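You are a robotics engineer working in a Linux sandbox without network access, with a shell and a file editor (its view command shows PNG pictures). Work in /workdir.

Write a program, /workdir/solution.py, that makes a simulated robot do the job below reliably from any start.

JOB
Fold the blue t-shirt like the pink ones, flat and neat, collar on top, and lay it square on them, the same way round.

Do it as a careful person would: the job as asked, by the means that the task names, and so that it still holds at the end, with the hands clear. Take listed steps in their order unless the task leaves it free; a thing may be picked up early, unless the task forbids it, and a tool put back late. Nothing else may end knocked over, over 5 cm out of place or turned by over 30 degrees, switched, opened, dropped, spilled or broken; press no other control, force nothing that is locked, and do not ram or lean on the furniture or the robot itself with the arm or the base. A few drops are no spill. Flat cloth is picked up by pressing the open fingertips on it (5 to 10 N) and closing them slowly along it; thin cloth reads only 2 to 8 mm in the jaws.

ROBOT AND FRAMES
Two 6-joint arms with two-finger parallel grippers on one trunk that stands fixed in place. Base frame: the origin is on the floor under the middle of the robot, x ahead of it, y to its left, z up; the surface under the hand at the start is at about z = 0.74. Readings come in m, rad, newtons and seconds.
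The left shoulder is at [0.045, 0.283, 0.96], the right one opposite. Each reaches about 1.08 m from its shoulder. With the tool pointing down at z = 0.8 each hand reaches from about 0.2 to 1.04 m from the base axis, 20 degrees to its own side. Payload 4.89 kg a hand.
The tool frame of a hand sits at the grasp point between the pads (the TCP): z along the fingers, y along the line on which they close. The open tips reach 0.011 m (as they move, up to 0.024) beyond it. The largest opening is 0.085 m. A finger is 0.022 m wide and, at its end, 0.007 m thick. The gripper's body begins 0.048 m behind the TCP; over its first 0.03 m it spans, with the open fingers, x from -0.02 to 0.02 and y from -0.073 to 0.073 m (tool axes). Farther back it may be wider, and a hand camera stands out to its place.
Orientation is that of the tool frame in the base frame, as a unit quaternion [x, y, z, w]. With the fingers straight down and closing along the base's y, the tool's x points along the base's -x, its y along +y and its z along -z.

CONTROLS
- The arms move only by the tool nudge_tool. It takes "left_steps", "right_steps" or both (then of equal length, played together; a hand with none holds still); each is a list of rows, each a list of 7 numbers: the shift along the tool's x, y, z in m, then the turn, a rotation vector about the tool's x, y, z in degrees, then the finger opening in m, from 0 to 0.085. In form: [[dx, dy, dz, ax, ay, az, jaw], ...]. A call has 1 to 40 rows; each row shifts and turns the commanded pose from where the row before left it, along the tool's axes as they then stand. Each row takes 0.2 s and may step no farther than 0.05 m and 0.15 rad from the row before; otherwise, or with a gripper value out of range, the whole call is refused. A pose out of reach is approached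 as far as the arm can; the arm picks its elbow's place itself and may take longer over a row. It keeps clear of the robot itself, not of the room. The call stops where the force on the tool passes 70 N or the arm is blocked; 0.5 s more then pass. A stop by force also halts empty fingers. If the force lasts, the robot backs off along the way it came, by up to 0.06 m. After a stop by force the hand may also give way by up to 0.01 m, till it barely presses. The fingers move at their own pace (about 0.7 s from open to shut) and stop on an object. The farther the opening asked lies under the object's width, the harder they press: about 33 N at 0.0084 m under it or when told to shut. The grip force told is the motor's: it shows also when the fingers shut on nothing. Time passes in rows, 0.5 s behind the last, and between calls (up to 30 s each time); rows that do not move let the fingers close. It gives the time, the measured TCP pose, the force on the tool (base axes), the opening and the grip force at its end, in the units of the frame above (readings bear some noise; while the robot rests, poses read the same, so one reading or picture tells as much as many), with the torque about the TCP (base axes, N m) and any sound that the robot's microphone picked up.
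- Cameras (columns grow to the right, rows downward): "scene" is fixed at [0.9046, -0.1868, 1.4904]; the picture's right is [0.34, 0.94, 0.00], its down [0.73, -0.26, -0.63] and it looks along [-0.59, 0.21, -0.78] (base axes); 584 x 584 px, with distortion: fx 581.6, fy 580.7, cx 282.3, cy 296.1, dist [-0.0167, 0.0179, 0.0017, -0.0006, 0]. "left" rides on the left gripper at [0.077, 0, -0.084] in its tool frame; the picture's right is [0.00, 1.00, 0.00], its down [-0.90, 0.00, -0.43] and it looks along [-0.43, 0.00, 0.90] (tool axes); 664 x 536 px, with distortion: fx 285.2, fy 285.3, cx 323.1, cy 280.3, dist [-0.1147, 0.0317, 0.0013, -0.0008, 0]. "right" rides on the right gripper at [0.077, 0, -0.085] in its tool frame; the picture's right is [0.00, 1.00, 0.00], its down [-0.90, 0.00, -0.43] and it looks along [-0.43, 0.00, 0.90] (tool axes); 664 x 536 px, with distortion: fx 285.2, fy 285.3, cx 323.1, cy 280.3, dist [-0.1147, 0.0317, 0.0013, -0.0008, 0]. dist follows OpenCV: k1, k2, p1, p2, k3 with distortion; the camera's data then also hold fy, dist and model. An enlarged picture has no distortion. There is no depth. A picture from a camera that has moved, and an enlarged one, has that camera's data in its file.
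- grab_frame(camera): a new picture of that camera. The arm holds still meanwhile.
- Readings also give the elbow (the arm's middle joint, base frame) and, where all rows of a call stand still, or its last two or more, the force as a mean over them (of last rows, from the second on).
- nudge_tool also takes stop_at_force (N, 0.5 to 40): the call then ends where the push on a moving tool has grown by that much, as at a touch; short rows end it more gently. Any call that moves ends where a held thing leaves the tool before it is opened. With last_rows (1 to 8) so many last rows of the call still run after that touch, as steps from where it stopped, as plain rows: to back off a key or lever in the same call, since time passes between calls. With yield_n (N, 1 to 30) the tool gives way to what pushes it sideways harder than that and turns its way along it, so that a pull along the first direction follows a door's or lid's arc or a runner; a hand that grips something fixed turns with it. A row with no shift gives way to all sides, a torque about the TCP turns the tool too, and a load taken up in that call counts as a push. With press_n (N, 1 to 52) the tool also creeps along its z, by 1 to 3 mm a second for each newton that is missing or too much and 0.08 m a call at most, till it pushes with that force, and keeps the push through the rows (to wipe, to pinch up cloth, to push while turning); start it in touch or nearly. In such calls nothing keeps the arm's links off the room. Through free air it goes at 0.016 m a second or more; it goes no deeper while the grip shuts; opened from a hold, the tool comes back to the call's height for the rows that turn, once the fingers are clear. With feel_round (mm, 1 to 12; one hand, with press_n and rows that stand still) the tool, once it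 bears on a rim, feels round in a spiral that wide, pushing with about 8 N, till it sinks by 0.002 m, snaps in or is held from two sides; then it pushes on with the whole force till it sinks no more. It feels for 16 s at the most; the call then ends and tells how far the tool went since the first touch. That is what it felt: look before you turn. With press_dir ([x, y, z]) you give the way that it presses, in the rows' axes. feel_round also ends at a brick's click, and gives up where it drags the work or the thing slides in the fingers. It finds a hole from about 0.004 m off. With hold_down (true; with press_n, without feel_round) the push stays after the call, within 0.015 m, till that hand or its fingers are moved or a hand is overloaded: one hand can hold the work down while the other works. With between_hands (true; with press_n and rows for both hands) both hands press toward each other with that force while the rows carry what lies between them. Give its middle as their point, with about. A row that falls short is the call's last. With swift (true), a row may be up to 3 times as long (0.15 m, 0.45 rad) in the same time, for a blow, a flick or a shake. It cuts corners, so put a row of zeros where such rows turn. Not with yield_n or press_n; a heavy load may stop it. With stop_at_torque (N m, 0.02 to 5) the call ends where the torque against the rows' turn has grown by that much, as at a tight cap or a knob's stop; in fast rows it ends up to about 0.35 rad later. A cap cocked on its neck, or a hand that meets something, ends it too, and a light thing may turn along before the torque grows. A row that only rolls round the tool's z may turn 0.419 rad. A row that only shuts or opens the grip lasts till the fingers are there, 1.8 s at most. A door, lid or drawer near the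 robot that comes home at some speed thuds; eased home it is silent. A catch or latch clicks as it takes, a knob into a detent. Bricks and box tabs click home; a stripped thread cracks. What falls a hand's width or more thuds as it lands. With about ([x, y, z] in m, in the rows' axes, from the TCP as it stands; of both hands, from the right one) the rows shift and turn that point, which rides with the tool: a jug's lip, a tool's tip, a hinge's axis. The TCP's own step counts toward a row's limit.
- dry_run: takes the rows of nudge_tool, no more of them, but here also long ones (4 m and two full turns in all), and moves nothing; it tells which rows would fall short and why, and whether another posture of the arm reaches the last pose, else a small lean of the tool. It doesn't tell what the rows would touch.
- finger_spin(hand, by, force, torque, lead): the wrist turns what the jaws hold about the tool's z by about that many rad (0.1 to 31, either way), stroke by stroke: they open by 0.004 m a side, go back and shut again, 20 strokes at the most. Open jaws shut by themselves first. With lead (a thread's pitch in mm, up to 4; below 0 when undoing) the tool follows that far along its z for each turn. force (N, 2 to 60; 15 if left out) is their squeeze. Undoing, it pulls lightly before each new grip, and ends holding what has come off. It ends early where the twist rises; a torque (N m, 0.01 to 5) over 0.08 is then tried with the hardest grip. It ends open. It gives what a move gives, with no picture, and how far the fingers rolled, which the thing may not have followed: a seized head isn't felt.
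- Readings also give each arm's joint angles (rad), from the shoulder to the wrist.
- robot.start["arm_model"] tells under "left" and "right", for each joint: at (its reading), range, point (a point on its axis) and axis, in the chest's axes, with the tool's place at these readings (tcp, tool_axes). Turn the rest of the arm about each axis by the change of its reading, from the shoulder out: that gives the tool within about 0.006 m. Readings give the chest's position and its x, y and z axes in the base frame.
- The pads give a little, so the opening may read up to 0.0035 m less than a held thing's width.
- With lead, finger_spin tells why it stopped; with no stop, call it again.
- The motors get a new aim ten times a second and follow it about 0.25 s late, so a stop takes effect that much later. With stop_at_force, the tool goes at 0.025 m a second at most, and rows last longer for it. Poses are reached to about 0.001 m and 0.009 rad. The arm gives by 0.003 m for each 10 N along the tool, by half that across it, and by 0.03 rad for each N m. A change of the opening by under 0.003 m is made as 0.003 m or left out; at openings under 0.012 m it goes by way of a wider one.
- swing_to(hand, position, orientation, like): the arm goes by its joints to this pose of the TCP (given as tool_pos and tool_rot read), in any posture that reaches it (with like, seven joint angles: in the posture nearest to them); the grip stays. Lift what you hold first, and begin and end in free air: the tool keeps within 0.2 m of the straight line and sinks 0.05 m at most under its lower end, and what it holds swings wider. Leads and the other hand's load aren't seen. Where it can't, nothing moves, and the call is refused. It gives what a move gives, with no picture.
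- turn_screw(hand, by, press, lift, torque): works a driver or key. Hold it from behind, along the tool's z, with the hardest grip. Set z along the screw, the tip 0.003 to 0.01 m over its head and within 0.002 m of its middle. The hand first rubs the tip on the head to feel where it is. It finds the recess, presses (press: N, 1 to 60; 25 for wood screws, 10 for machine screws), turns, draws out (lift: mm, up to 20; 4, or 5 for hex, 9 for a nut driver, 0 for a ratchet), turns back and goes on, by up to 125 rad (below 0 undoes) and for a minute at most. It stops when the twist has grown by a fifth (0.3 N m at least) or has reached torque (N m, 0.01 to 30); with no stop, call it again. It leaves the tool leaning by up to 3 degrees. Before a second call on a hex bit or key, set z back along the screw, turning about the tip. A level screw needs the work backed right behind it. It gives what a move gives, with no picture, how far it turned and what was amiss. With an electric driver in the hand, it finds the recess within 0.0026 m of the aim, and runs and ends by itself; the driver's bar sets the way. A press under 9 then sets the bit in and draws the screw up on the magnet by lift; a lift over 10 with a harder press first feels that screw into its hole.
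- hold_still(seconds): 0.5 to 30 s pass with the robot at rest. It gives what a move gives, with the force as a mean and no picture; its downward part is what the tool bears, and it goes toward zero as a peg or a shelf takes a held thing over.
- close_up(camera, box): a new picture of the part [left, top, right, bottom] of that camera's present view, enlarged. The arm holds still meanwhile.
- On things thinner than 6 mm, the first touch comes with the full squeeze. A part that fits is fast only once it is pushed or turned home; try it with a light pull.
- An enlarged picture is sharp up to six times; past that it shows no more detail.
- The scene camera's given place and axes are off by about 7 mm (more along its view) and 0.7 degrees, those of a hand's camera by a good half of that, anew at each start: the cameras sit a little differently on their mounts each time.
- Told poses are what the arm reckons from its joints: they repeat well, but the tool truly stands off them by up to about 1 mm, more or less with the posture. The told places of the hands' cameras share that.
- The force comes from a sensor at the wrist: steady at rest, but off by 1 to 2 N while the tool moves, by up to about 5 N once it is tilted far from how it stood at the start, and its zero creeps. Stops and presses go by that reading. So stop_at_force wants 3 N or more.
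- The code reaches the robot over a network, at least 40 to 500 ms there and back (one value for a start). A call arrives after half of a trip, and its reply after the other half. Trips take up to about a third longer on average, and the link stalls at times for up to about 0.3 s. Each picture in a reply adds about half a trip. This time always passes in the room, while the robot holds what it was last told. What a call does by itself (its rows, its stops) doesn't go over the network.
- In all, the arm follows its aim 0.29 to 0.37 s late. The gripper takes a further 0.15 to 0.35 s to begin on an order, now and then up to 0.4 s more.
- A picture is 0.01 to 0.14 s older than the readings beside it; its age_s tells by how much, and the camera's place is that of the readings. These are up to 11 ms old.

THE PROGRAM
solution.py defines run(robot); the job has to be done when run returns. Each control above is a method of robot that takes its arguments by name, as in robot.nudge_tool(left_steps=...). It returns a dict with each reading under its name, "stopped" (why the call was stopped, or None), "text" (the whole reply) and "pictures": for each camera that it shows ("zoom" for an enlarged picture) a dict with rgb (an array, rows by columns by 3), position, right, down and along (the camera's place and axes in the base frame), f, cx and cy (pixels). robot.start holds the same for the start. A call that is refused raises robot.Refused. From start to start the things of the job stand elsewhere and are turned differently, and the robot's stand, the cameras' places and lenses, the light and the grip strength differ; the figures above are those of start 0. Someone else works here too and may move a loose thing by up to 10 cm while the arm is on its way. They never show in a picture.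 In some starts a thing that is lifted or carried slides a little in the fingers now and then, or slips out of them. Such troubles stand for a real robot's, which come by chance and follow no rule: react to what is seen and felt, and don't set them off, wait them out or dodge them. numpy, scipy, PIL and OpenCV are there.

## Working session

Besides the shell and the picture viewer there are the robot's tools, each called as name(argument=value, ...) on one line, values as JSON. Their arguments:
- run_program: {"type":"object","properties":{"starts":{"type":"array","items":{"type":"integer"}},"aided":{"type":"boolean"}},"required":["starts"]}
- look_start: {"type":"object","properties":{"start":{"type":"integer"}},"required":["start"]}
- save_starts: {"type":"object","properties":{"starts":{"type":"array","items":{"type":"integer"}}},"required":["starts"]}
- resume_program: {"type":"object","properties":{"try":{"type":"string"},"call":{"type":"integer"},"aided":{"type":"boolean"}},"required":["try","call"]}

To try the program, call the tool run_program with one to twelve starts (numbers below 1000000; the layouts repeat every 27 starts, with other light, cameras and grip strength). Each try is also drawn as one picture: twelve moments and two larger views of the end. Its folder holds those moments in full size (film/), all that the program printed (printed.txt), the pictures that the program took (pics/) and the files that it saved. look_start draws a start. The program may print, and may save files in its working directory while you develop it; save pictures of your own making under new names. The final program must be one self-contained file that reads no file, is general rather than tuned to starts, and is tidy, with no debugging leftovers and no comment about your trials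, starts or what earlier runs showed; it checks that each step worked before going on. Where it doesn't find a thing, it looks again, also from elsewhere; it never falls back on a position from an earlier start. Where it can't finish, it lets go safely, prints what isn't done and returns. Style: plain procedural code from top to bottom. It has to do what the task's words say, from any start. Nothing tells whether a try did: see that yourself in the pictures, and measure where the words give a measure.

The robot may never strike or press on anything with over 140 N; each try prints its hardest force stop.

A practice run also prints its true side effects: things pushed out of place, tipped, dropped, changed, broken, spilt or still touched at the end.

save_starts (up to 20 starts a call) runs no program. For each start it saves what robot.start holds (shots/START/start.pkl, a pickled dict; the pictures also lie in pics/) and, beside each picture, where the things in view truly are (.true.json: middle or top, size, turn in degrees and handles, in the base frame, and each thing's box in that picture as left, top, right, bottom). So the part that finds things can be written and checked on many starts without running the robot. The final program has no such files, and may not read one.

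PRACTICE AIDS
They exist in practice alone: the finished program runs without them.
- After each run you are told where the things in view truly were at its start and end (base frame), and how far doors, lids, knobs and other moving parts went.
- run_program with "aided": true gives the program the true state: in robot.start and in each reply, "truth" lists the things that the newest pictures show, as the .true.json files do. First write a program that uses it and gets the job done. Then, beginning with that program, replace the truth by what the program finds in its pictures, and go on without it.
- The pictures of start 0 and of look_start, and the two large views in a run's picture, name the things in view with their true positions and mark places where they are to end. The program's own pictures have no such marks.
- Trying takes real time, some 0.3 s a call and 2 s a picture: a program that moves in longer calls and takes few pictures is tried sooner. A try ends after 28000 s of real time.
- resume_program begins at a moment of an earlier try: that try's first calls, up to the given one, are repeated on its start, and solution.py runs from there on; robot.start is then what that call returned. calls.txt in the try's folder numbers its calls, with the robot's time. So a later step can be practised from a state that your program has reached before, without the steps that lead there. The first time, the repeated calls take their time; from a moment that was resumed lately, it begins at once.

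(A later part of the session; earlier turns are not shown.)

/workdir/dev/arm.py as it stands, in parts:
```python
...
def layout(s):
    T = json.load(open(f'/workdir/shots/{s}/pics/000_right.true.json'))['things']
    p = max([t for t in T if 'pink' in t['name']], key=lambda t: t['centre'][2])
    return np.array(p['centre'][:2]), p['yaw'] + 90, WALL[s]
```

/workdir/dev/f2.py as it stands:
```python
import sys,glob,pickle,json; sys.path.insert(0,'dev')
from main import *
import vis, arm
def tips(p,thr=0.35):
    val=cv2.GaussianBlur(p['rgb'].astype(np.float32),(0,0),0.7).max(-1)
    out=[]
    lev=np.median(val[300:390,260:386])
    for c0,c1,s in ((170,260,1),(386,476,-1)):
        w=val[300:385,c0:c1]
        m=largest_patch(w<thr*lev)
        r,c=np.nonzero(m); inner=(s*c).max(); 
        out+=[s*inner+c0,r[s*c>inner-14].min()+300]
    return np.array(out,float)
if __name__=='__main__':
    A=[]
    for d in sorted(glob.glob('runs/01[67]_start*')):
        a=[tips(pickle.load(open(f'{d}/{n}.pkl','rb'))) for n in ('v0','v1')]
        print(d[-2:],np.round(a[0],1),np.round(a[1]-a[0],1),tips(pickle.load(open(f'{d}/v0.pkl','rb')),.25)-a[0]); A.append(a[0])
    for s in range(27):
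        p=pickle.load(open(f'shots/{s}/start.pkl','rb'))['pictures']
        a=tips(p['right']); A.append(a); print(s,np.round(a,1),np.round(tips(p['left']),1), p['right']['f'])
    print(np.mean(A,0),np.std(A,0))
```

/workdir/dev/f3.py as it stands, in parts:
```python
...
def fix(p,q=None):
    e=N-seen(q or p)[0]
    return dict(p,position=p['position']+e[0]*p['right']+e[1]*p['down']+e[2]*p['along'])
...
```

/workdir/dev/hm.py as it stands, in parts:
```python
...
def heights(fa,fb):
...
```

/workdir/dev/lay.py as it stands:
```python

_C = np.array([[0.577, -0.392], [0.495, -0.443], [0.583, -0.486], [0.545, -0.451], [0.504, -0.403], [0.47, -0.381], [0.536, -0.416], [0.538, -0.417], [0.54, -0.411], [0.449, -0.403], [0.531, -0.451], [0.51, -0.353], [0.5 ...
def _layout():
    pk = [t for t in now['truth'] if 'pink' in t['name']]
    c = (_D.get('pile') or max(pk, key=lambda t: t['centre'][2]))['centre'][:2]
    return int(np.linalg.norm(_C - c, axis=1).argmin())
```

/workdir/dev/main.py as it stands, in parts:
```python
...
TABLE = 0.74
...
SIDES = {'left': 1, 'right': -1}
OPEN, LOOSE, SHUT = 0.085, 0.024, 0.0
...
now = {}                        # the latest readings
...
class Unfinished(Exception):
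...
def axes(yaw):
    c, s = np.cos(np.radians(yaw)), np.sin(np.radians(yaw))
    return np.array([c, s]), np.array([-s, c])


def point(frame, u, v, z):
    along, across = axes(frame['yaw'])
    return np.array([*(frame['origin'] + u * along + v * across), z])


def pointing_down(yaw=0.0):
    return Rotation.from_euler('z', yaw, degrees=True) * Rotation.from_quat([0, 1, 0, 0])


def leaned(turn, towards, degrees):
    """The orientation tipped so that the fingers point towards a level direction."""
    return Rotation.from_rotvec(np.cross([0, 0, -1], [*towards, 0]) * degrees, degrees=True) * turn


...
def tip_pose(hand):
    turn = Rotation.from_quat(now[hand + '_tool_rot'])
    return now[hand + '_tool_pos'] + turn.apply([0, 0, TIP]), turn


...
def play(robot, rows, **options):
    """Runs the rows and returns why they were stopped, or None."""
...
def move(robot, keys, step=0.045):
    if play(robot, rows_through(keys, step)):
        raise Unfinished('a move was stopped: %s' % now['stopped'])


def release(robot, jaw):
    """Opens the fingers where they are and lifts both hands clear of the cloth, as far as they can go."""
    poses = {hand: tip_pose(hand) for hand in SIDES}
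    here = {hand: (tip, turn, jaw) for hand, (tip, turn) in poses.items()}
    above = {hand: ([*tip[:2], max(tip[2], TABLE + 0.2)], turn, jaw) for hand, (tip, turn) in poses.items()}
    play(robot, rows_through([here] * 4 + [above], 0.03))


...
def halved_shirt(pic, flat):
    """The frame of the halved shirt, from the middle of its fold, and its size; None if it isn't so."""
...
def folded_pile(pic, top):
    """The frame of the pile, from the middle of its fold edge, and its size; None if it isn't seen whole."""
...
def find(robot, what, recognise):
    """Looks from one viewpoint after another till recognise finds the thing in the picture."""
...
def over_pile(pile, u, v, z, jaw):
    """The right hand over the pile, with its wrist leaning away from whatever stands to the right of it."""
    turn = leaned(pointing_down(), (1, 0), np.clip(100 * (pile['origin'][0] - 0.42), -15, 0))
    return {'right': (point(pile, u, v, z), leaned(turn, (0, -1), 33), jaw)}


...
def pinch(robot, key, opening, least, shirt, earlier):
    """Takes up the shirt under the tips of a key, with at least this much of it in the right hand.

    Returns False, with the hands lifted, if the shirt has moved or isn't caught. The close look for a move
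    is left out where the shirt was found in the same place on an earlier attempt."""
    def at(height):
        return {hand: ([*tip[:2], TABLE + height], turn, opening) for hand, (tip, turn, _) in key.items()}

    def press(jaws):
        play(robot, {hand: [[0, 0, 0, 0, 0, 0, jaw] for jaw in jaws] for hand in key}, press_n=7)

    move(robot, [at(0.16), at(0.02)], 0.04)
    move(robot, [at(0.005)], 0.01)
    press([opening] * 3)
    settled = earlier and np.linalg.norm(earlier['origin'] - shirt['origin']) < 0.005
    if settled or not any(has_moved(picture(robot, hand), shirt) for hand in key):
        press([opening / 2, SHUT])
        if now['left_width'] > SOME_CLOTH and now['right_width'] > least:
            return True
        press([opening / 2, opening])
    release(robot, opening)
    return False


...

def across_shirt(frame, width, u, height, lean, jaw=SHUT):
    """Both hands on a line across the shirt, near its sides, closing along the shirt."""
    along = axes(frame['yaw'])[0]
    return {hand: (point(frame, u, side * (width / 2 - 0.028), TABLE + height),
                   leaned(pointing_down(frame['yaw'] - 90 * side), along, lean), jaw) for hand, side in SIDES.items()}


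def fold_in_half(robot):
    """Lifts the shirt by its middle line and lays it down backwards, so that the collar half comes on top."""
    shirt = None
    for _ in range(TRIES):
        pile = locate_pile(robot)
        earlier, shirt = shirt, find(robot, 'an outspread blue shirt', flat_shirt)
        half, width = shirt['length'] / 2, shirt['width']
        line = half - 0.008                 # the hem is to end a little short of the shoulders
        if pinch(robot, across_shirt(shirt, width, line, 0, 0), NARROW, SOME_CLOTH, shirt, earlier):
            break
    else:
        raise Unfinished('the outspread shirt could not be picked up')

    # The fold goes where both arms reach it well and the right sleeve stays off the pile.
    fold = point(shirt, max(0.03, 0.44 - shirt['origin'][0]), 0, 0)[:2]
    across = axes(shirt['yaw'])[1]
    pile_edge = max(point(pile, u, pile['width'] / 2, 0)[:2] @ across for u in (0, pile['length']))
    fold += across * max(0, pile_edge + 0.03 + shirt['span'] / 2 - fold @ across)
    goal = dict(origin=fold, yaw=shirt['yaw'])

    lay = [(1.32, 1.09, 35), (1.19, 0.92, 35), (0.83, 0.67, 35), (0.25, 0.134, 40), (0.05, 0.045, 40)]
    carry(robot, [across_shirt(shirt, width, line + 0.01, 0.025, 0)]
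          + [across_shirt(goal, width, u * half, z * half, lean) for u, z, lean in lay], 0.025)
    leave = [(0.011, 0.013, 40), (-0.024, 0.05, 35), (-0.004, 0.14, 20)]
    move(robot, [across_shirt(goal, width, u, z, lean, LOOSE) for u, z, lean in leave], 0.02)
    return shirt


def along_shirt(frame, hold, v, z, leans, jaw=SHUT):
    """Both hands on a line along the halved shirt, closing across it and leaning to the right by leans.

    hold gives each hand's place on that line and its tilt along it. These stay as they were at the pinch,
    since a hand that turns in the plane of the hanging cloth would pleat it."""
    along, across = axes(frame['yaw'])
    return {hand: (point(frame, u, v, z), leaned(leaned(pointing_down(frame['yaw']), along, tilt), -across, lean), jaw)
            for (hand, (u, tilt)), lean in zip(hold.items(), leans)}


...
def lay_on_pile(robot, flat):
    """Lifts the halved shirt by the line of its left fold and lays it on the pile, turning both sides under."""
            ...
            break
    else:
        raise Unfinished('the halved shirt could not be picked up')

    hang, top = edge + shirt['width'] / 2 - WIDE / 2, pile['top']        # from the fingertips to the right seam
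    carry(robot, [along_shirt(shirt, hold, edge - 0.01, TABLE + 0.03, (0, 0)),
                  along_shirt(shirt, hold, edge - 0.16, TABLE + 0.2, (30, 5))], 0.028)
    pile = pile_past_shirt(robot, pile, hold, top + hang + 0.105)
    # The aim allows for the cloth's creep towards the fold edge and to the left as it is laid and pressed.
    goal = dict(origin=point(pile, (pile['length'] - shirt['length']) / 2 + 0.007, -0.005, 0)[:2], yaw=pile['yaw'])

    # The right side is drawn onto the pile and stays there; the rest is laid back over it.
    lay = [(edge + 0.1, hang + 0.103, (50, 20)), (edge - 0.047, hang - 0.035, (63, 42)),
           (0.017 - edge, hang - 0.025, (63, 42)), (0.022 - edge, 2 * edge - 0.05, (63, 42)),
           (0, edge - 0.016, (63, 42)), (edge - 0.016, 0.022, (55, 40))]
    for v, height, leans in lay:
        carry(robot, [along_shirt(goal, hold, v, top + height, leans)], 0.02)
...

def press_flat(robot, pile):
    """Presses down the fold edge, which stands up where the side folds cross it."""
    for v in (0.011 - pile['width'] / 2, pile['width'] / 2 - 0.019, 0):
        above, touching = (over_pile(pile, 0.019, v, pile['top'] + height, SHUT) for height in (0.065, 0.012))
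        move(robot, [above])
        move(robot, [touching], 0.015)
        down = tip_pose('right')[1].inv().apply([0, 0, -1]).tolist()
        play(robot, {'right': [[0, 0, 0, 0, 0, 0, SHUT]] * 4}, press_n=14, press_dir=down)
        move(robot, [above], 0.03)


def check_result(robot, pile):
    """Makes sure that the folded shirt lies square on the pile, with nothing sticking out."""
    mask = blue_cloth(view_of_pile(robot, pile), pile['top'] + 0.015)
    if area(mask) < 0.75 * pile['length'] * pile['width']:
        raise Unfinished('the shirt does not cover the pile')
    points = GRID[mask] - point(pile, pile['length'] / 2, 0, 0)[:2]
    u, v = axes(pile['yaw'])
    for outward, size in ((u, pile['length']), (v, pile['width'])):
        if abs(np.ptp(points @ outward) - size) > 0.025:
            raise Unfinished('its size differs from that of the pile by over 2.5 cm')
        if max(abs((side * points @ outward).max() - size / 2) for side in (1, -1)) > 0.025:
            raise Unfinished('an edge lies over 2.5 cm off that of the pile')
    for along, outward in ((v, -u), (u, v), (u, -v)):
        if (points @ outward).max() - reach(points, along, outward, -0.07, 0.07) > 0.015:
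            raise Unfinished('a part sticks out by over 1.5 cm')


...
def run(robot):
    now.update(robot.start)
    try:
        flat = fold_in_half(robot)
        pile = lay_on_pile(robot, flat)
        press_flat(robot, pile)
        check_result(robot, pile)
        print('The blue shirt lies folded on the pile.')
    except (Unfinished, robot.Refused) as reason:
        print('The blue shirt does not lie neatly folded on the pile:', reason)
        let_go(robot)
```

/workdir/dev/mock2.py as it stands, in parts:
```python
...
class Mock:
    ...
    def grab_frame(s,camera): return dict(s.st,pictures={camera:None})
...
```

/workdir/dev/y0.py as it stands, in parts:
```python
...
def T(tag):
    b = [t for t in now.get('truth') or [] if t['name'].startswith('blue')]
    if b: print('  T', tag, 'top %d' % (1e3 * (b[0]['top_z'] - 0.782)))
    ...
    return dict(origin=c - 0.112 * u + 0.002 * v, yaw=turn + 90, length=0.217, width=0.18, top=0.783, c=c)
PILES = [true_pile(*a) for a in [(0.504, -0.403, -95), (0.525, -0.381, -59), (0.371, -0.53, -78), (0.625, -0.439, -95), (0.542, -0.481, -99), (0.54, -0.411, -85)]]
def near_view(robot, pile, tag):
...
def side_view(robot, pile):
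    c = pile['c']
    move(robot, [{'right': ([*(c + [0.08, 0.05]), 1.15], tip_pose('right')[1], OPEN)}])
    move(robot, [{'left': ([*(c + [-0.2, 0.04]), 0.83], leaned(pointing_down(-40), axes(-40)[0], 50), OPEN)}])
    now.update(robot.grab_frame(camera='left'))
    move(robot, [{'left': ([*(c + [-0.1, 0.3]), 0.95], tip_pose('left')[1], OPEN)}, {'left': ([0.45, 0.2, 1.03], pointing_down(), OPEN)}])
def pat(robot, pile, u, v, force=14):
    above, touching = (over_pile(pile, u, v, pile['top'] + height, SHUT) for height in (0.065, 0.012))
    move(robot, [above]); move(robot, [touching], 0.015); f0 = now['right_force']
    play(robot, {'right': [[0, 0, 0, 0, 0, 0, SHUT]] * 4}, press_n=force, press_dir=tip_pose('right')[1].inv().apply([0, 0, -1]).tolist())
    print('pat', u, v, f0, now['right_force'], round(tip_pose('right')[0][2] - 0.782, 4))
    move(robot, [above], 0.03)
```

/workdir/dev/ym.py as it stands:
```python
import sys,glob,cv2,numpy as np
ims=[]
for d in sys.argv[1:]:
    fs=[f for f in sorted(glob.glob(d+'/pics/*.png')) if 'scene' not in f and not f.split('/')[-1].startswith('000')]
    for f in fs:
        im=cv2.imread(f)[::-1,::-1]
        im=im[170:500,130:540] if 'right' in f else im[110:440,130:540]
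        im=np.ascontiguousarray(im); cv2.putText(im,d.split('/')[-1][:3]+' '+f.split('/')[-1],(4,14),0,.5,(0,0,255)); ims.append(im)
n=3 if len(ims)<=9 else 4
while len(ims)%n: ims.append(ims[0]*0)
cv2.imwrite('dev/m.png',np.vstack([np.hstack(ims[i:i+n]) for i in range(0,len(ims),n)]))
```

View /workdir/dev/m.png

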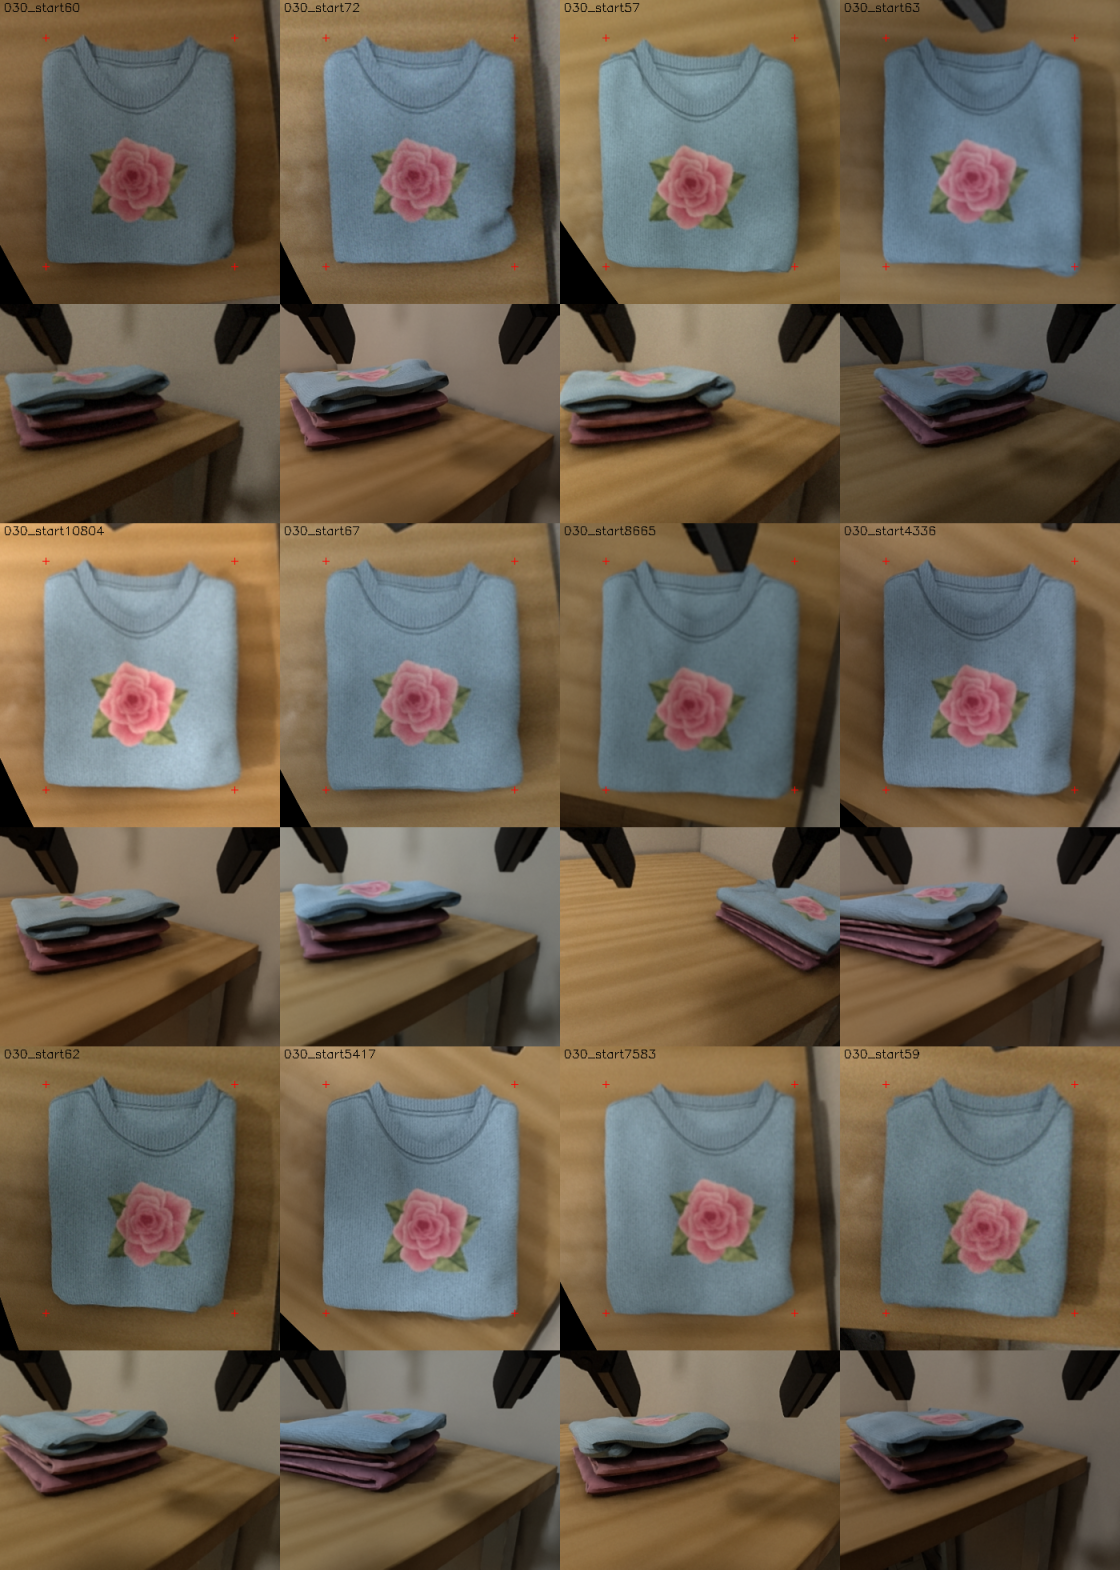

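```bash
cd /workdir && tail -10 runs/030_start72/calls.txt | cut -c1-60 && sed -i 's/(0.54, -0.411, -85)\]\]/(0.54, -0.411, -85), (0.539, -0.44, -93), (0.506, -0.39, -62)]]/' dev/y0.py && cat >> dev/y0.py <<'EOF'
def stereo(robot, pile, tag):
    R = leaned(pointing_down(), (0, -1), 25)
    for u in (0.2, 0.1):
        move(robot, [{'right': (point(pile, u, -0.02, 0.96), R, OPEN)}]); now.update(robot.grab_frame(camera='right'))
    T(tag)
EOF
cat > dev/y2.py <<'EOF'
def run(robot):
    now.update(robot.start); pile = PILES[6]
    stereo(robot, pile, 'before')
    for u in (0.05, 0.08, 0.11, 0.15, 0.18):
        pat(robot, pile, u, -0.079)
    stereo(robot, pile, 'right fold')
    for u, v in ((0.035, -0.079), (0.012, -0.079), (0.015, -0.04), (0.05, -0.045), (0.015, 0.035)):
        pat(robot, pile, u, v, 25)
    stereo(robot, pile, 'more'); side_view(robot, pile)
EOF
cat dev/main.py dev/y0.py dev/y2.py > solution.py
```

```text
48 93.8 s nudge_tool
49 94.9 s nudge_tool
50 96.7 s nudge_tool
51 98.3 s nudge_tool
52 99.4 s nudge_tool
53 101.4 s nudge_tool
54 101.5 s grab_frame
55 103.3 s nudge_tool
56 107.2 s nudge_tool
57 107.3 s grab_frame
```

resume_program(try="030_start72", call=54, aided=true)

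```text
start 72: the program ran to its end; ended at 176 s after 56 calls; force stops 0; side effects: none; picture: runs/031_start72/film.png
truly, at the start (base frame, m): blue t-shirt middle [0.594, -0.029, 0.742], its own corners (two of the hem, then the upper outer ends) [[0.351, 0.12, 0.742], [0.375, -0.212, 0.742], [0.727, -0.273, 0.743], [0.69, 0.23, 0.743]], the middle of its top edge [0.796, -0.015, 0.742], 100% lying open; folded pink t-shirt middle [0.539, -0.44, 0.771], turned -93.0 degrees; folded pink t-shirt middle [0.549, -0.441, 0.75], turned -96.0 degrees; floral cloth middle [0.844, 0.425, 0.766], its own corners [[0.887, 0.381, 0.74], [0.797, 0.287, 0.758], [0.712, 0.505, 0.74], [0.859, 0.607, 0.74]], 29% lying open
truly, at the end (base frame, m): blue t-shirt middle [0.528, -0.441, 0.792], its own corners (two of the hem, then the upper outer ends) [[0.633, -0.424, 0.783], [0.613, -0.454, 0.783], [0.547, -0.391, 0.783], [0.561, -0.495, 0.791]], the middle of its top edge [0.64, -0.447, 0.785], 28% lying open; folded pink t-shirt middle [0.539, -0.44, 0.771], turned -93.0 degrees; folded pink t-shirt middle [0.549, -0.441, 0.75], turned -96.0 degrees
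  T before top 38
pat 0.05 -0.079 [0.7, -1.3, 2.6] [0.1, -1.6, 11.1] 0.0101
pat 0.08 -0.079 [0.9, -1.7, 2.4] [0.0, -1.8, 10.2] 0.009
pat 0.11 -0.079 [0.4, -1.1, 1.0] [-1.2, -1.9, 11.9] 0.0081
pat 0.15 -0.079 [0.1, -1.5, 1.2] [-0.2, -2.7, 11.4] 0.0085
pat 0.18 -0.079 [0.2, -1.3, 0.6] [-1.1, -2.5, 13.9] 0.0078
  T right fold top 33
pat 0.035 -0.079 [0.3, -0.4, 2.0] [-2.2, -0.9, 21.2] 0.0088
pat 0.012 -0.079 [1.0, -1.4, 1.3] [-1.7, -0.7, 18.7] 0.0073
pat 0.015 -0.04 [0.5, -1.1, 1.0] [-2.9, -1.5, 19.1] 0.0055
pat 0.05 -0.045 [0.8, -1.7, 1.7] [-2.9, -2.1, 21.7] 0.0085
pat 0.015 0.035 [0.3, -0.9, 0.8] [-2.3, -1.1, 21.3] 0.0076
  T more top 31
```

```bash
cd /workdir && cat > dev/hm2.py <<'EOF'
import sys,glob,cv2,numpy as np
sys.path.insert(0,'dev'); import vis, hm
from f3 import fix, seen
_load=vis.load
def load(f):
    p=_load(f); return fix(p,Q)
ims=[]
for d in sys.argv[1:]:
    s=d.split('start')[1]; Q=_load(sorted(glob.glob(sorted(glob.glob('runs/0[23][0-9]_start'+s+'/pics/002_right.png'))[0]))[0]); vis.load=load
    fs=[f for f in sorted(glob.glob(d+'/pics/*_right.png')) if not f.split('/')[-1].startswith('000')]
    if len(fs)>8: fs=fs[-2:]
    for fa,fb in zip(fs[::2],fs[1::2]):
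        H,rgb=hm.heights(fa,fb); im=cv2.applyColorMap(np.clip(H*255/45,0,255).astype(np.uint8),cv2.COLORMAP_TURBO); im=cv2.resize(im,None,fx=1.4,fy=1.4)
        for i in range(40,245,24):
            for j in range(32,205,24): cv2.putText(im,'%d'%H[i,j],(int(j*1.4)-8,int(i*1.4)+4),0,.4,(0,0,0))
        r=cv2.resize(rgb[...,::-1].astype(np.uint8),None,fx=1.4,fy=1.4); cv2.putText(r,d.split('/')[-1],(4,14),0,.5,(0,0,0))
        ims.append(np.vstack([im,r])); C=H[45:235,32:200]; print(d,'pct 5/50/95/99',np.percentile(C,[5,50,95,99]).round(),'sd %.1f'%C.std())
n=min(len(ims),4 if len(ims)<=8 else 6)
while len(ims)%n: ims.append(ims[0]*0)
cv2.imwrite('dev/m.png',np.vstack([np.hstack(ims[i:i+n]) for i in range(0,len(ims),n)]))
EOF
python3 dev/hm2.py runs/031_start72
```

```text
runs/031_start72 pct 5/50/95/99 [15. 22. 38. 46.] sd 7.6
runs/031_start72 pct 5/50/95/99 [-4. 22. 62. 62.] sd 18.7
runs/031_start72 pct 5/50/95/99 [ 9. 21. 60. 62.] sd 14.4
```

View /workdir/dev/m.png

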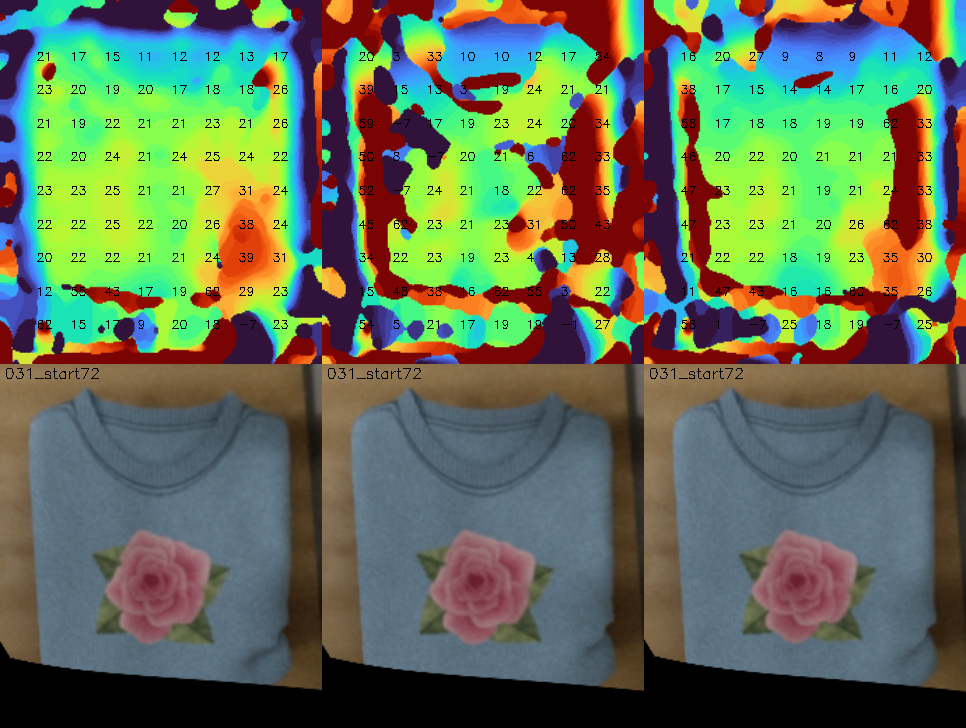

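```bash
cd /workdir && cat >> dev/y0.py <<'EOF'
def slanted(robot, pile, u0, v0, u, v, force=14):
    move(robot, [over_pile(pile, u0, v0, pile['top'] + 0.065, SHUT)])
    move(robot, [over_pile(pile, u, v, pile['top'] + 0.012, SHUT)], 0.015)
    play(robot, {'right': [[0, 0, 0, 0, 0, 0, SHUT]] * 4}, press_n=force, press_dir=tip_pose('right')[1].inv().apply([0, 0, -1]).tolist())
    move(robot, [over_pile(pile, u, v, pile['top'] + 0.065, SHUT)], 0.03)
def corner_view(robot, pile, tag):
    move(robot, [over_pile(pile, 0.08, -0.06, 0.92, OPEN)]); now.update(robot.grab_frame(camera='right')); T(tag)
EOF
cat > dev/y3.py <<'EOF'
def run(robot):
    now.update(robot.start); pile = PILES[6]
    corner_view(robot, pile, 'laid'); side_view(robot, pile)
    for v in (-0.03, -0.06, -0.085):
        slanted(robot, pile, 0.012, v + 0.015, 0.012, v); corner_view(robot, pile, 'v %.3f' % v)
    side_view(robot, pile)
EOF
cat dev/main.py dev/y0.py dev/y3.py > solution.py; sed -n 39,43p runs/030_start72/calls.txt | cut -c1-50
```

```text
39 81.0 s nudge_tool
40 81.1 s grab_frame
41 83.7 s nudge_tool
42 85.3 s nudge_tool
43 86.8 s nudge_tool
```

resume_program(try="030_start72", call=41, aided=true)

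```text
start 72: the program ran to its end; ended at 130 s after 28 calls; force stops 0; side effects: none; picture: runs/032_start72/film.png
truly, at the start (base frame, m): blue t-shirt middle [0.594, -0.029, 0.742], its own corners (two of the hem, then the upper outer ends) [[0.351, 0.12, 0.742], [0.375, -0.212, 0.742], [0.727, -0.273, 0.743], [0.69, 0.23, 0.743]], the middle of its top edge [0.796, -0.015, 0.742], 100% lying open; folded pink t-shirt middle [0.539, -0.44, 0.771], turned -93.0 degrees; folded pink t-shirt middle [0.549, -0.441, 0.75], turned -96.0 degrees; floral cloth middle [0.844, 0.425, 0.766], its own corners [[0.887, 0.381, 0.74], [0.797, 0.287, 0.758], [0.712, 0.505, 0.74], [0.859, 0.607, 0.74]], 29% lying open
truly, at the end (base frame, m): blue t-shirt middle [0.526, -0.443, 0.793], its own corners (two of the hem, then the upper outer ends) [[0.632, -0.424, 0.783], [0.613, -0.454, 0.783], [0.546, -0.392, 0.783], [0.56, -0.495, 0.791]], the middle of its top edge [0.638, -0.451, 0.785], 27% lying open; folded pink t-shirt middle [0.539, -0.44, 0.771], turned -93.0 degrees; folded pink t-shirt middle [0.549, -0.441, 0.75], turned -96.0 degrees
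  T laid top 46
  T v -0.030 top 41
  T v -0.060 top 38
  T v -0.085 top 34
```

```bash
cd /workdir && python3 dev/ym.py runs/032_start72
```

```text
(no output)
```

View /workdir/dev/m.png

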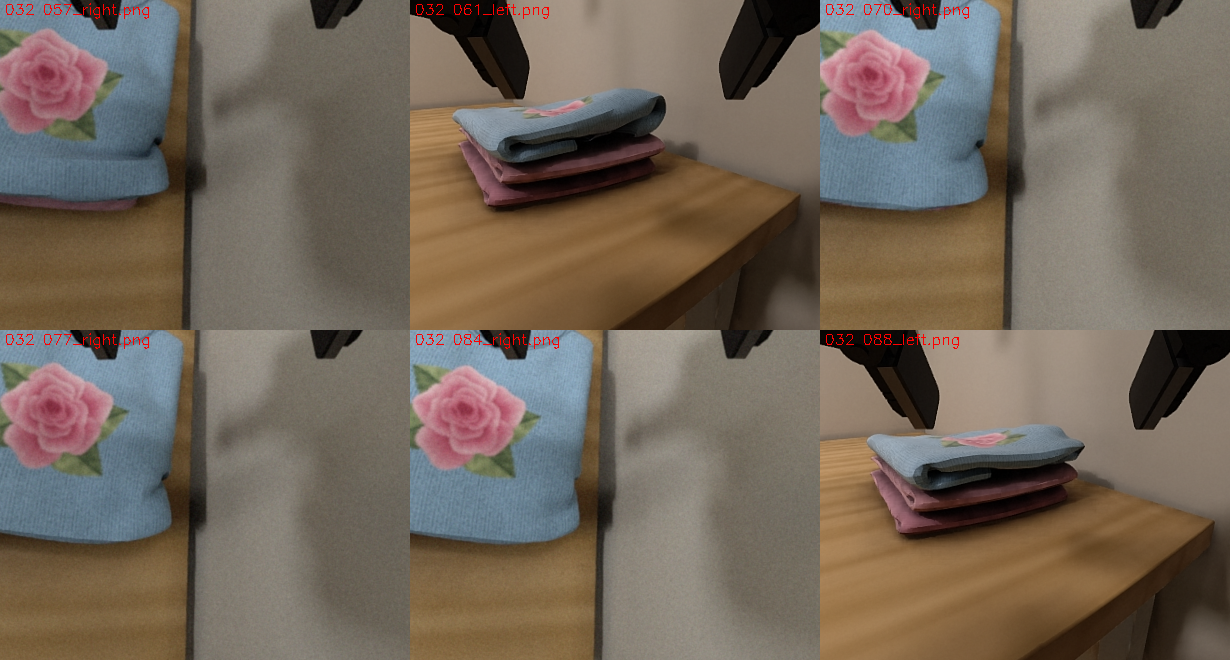

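```bash
cd /workdir && cat > dev/y4.py <<'EOF'
def run(robot):
    now.update(robot.start); pile = PILES[6]
    for u, v in ((0.014, 0.07), (0.014, 0.02), (0.014, -0.03), (0.014, -0.06), (0.014, -0.083)):
        slanted(robot, pile, u, v + 0.006 * (v < 0), u, v, 20)
    corner_view(robot, pile, 'edge')
    for u, v in ((0.042, -0.06), (0.042, -0.083)):
        slanted(robot, pile, u, v + 0.006, u, v, 20)
    corner_view(robot, pile, 'second row')
    for u, v in ((0.07, -0.08), (0.1, -0.08)):
        slanted(robot, pile, u, v + 0.006, u, v, 20)
    corner_view(robot, pile, 'third')
    slanted(robot, pile, 0.025, -0.07, 0.025, -0.075, 35)
    corner_view(robot, pile, 'hard')
    side_view(robot, pile)
EOF
cat dev/main.py dev/y0.py dev/y4.py > solution.py
```

```text
(no output)
```

resume_program(try="030_start72", call=41, aided=true)

```text
start 72: the program ran to its end; ended at 157 s after 52 calls; force stops 0; side effects: none; picture: runs/033_start72/film.png
truly, at the start (base frame, m): blue t-shirt middle [0.594, -0.029, 0.742], its own corners (two of the hem, then the upper outer ends) [[0.351, 0.12, 0.742], [0.375, -0.212, 0.742], [0.727, -0.273, 0.743], [0.69, 0.23, 0.743]], the middle of its top edge [0.796, -0.015, 0.742], 100% lying open; folded pink t-shirt middle [0.539, -0.44, 0.771], turned -93.0 degrees; folded pink t-shirt middle [0.549, -0.441, 0.75], turned -96.0 degrees; floral cloth middle [0.844, 0.425, 0.766], its own corners [[0.887, 0.381, 0.74], [0.797, 0.287, 0.758], [0.712, 0.505, 0.74], [0.859, 0.607, 0.74]], 29% lying open
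truly, at the end (base frame, m): blue t-shirt middle [0.535, -0.441, 0.789], its own corners (two of the hem, then the upper outer ends) [[0.64, -0.436, 0.783], [0.621, -0.46, 0.783], [0.562, -0.391, 0.783], [0.564, -0.496, 0.792]], the middle of its top edge [0.645, -0.458, 0.785], 26% lying open; folded pink t-shirt middle [0.579, -0.408, 0.771], turned -99.0 degrees; folded pink t-shirt middle [0.579, -0.418, 0.75], turned -101.0 degrees
  T edge top 35
  T second row top 31
  T third top 30
  T hard top 25
```

```bash
cd /workdir && python3 dev/ym.py runs/033_start72
```

```text
(no output)
```

View /workdir/dev/m.png

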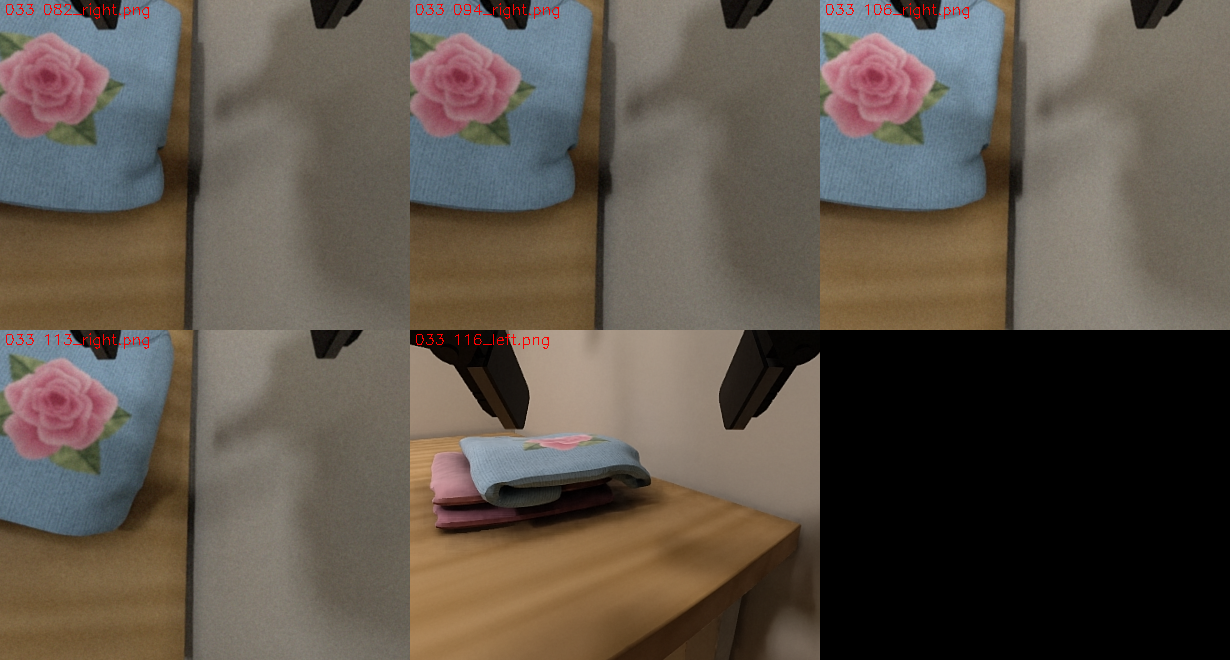

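```bash
cd /workdir && cat >> dev/y0.py <<'EOF'
def pinks(tag):
    print('  P', tag, [(np.round(t['centre'], 4).tolist(), round(t['yaw'], 1)) for t in now.get('truth') or [] if 'pink' in t['name']])
def look(robot, tag):
    now.update(robot.grab_frame(camera='scene')); pinks(tag)
EOF
cat > dev/y5.py <<'EOF'
def run(robot):
    now.update(robot.start); pile = PILES[4]; pinks('start'); look(robot, 'laid')
    import pickle
    for v in (-0.079, 0.071, 0):
        pat(robot, pile, 0.019, v); look(robot, 'pat')
EOF
cat dev/main.py dev/y0.py dev/y5.py > solution.py; python3 - <<'EOF'
import sys,glob; sys.path.insert(0,'/workdir/dev')
import os; os.chdir('/workdir')
from main import *; import vis, arm; from f3 import fix
d='runs/028_start6499'; fs=sorted(glob.glob(d+'/pics/*_right.png')); q=vis.load(fs[1]); c,yaw,_=arm.layout(6499%27); u,v=axes(yaw)
for k in (1,2,3,4,5,8):
    b=folded_pile(fix(vis.load(fs[k]),q),0.782); e=b['origin']-(c-0.1145*u); print(fs[k][-13:],np.round([e@u*1e3,e@v*1e3,b['yaw']-yaw,b['length']*1e3,b['width']*1e3],1))
EOF
```

```text
002_right.png [ -4.6   8.5  -0.9 220.4 194.8]
005_right.png [ -5.2   8.3  -0.8 220.9 194.9]Traceback (most recent call last):
  File "<stdin>", line 6, in <module>
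TypeError: 'NoneType' object is not subscriptable
```

resume_program(try="028_start6499", call=38, aided=true)

```text
start 6499: the program ran to its end; ended at 117 s after 16 calls; force stops 0; side effects: none; picture: runs/034_start6499/film.png
truly, at the start (base frame, m): blue t-shirt middle [0.64, -0.092, 0.742], its own corners (two of the hem, then the upper outer ends) [[0.389, 0.043, 0.742], [0.432, -0.287, 0.742], [0.787, -0.327, 0.743], [0.721, 0.173, 0.743]], the middle of its top edge [0.841, -0.065, 0.742], 100% lying open; folded pink t-shirt middle [0.542, -0.481, 0.771], turned -99.0 degrees; folded pink t-shirt middle [0.552, -0.484, 0.75], turned -102.0 degrees
truly, at the end (base frame, m): blue t-shirt middle [0.521, -0.479, 0.792], its own corners (two of the hem, then the upper outer ends) [[0.624, -0.475, 0.783], [0.599, -0.502, 0.783], [0.547, -0.443, 0.783], [0.543, -0.522, 0.79]], the middle of its top edge [0.633, -0.497, 0.784], 29% lying open; folded pink t-shirt middle [0.547, -0.482, 0.771], turned -99.0 degrees; folded pink t-shirt middle [0.554, -0.485, 0.75], turned -102.0 degrees
  P start [([0.542, -0.481, 0.771], -99.0), ([0.552, -0.484, 0.75], -102.0)]
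  P laid [([0.542, -0.481, 0.771], -99.0), ([0.552, -0.484, 0.75], -102.0)]
pat 0.019 -0.079 [-0.3, -0.2, 0.2] [-2.6, -1.7, 13.6] 0.0084
  P pat [([0.543, -0.481, 0.771], -99.0), ([0.552, -0.484, 0.75], -102.0)]
pat 0.019 0.071 [-0.2, -0.6, -0.3] [-0.8, -0.8, 13.5] 0.0073
  P pat [([0.543, -0.481, 0.771], -99.0), ([0.552, -0.484, 0.75], -102.0)]
pat 0.019 0 [-0.1, -1.0, -0.9] [-6.6, -0.5, 19.3] 0.0037
  P pat [([0.547, -0.482, 0.771], -99.0), ([0.554, -0.485, 0.75], -102.0)]
```

```bash
cd /workdir && python3 - <<'EOF'
s=open('dev/main.py').read()
a=s.index('def press_flat'); b=s.index('def check_result')
s=s[:a]+'''def pat_flat(robot, pile):
    """Pats down the fold edge, working out to the right corner, where it stands up the most.

    The tips stop short of the pile, which a firm push on its rim would shift."""
    side = pile['width'] / 2
    for u, v in [(0.018, share * side) for share in (0.8, 0.2, -0.35, -0.65, -0.9)] + [(0.045, -0.85 * side)]:
        above, down = (over_pile(pile, u, v, pile['top'] + height, SHUT) for height in (0.065, 0.01))
        move(robot, [above])
        move(robot, [down, down, above], 0.015)


'''+s[b:]
s=s.replace("        press_flat(robot, pile)\n","        pat_flat(robot, pile)\n")
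s=s.replace("as it is laid and pressed","as it is laid and patted")
s=s.replace('''def along_shirt(''','''def crease_fold(robot, flat):
    """Presses the fold of the halved shirt sharp where the side folds will cross it, so that it bends easily."""
    shirt = find(robot, 'a neatly halved shirt', lambda pic: halved_shirt(pic, flat))
    for aside, start in ((0.125, 0.14), (0.105, 0.035), (0.085, 0.035), (0.065, 0.035)):
        move(robot, [across_shirt(shirt, aside, 0.006, start, 0)])
        move(robot, [across_shirt(shirt, aside, 0.006, 0.005, 0)], 0.02)
        press(robot, [SHUT] * 3, 14)
        move(robot, [across_shirt(shirt, aside, 0.006, 0.035, 0)])
    release(robot, SHUT)


def along_shirt(''')
s=s.replace('''def across_shirt(frame, width, u, height, lean, jaw=SHUT):
    """Both hands on a line across the shirt, near its sides, closing along the shirt."""''','''def across_shirt(frame, aside, u, height, lean, jaw=SHUT):
    """Both hands on a line across the shirt, this far aside of its middle, closing along the shirt."""''')
s=s.replace("point(frame, u, side * (width / 2 - 0.028), TABLE + height)","point(frame, u, side * aside, TABLE + height)")
s=s.replace("half, width = shirt['length'] / 2, shirt['width']","half, aside = shirt['length'] / 2, shirt['width'] / 2 - 0.028")
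s=s.replace("across_shirt(shirt, width,","across_shirt(shirt, aside,").replace("across_shirt(goal, width,","across_shirt(goal, aside,")
s=s.replace('''    def press(jaws):
        play(robot, {hand: [[0, 0, 0, 0, 0, 0, jaw] for jaw in jaws] for hand in key}, press_n=7)

''','')
s=s.replace("press([opening] * 3)","press(robot, [opening] * 3, 7)").replace("press([opening / 2, SHUT])","press(robot, [opening / 2, SHUT], 7)").replace("press([opening / 2, opening])","press(robot, [opening / 2, opening], 7)")
s=s.replace('''def release(robot, jaw):''','''def press(robot, jaws, force):
    """Pushes both hands down with this force while the fingers go through a list of openings."""
    play(robot, {hand: [[0, 0, 0, 0, 0, 0, jaw] for jaw in jaws] for hand in SIDES}, press_n=force)


def release(robot, jaw):''')
s=s.replace("        pile = lay_on_pile(robot, flat)\n","        crease_fold(robot, flat)\n        pile = lay_on_pile(robot, flat)\n")
open('dev/main.py','w').write(s)
w=open('dev/wrap2.py').read()
w=w.replace("press_flat","pat_flat")
open('dev/wrap2.py','w').write(w)
open('dev/v2.py','w').write('''_crease = crease_fold
def crease_fold(robot, flat):
    var = _layout() % 2; print('variant', var)
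    if var: _crease(robot, flat)
''')
EOF
OMP_NUM_THREADS=1 python3 dev/mock2.py | grep -B1 '^    ' | head -20; cat dev/main.py dev/wrap2.py dev/lay.py dev/v2.py > solution.py; python3 -c "import solution"; python3 -c "
for s in (72,60,10804,62,64,4336,63,57,5417,8665,7583,67): print(s,s%27%2,end='; ')"
```

```text
72 0; 60 0; 10804 0; 62 0; 64 0; 4336 0; 63 1; 57 1; 5417 1; 8665 1; 7583 1; 67 1; 
```

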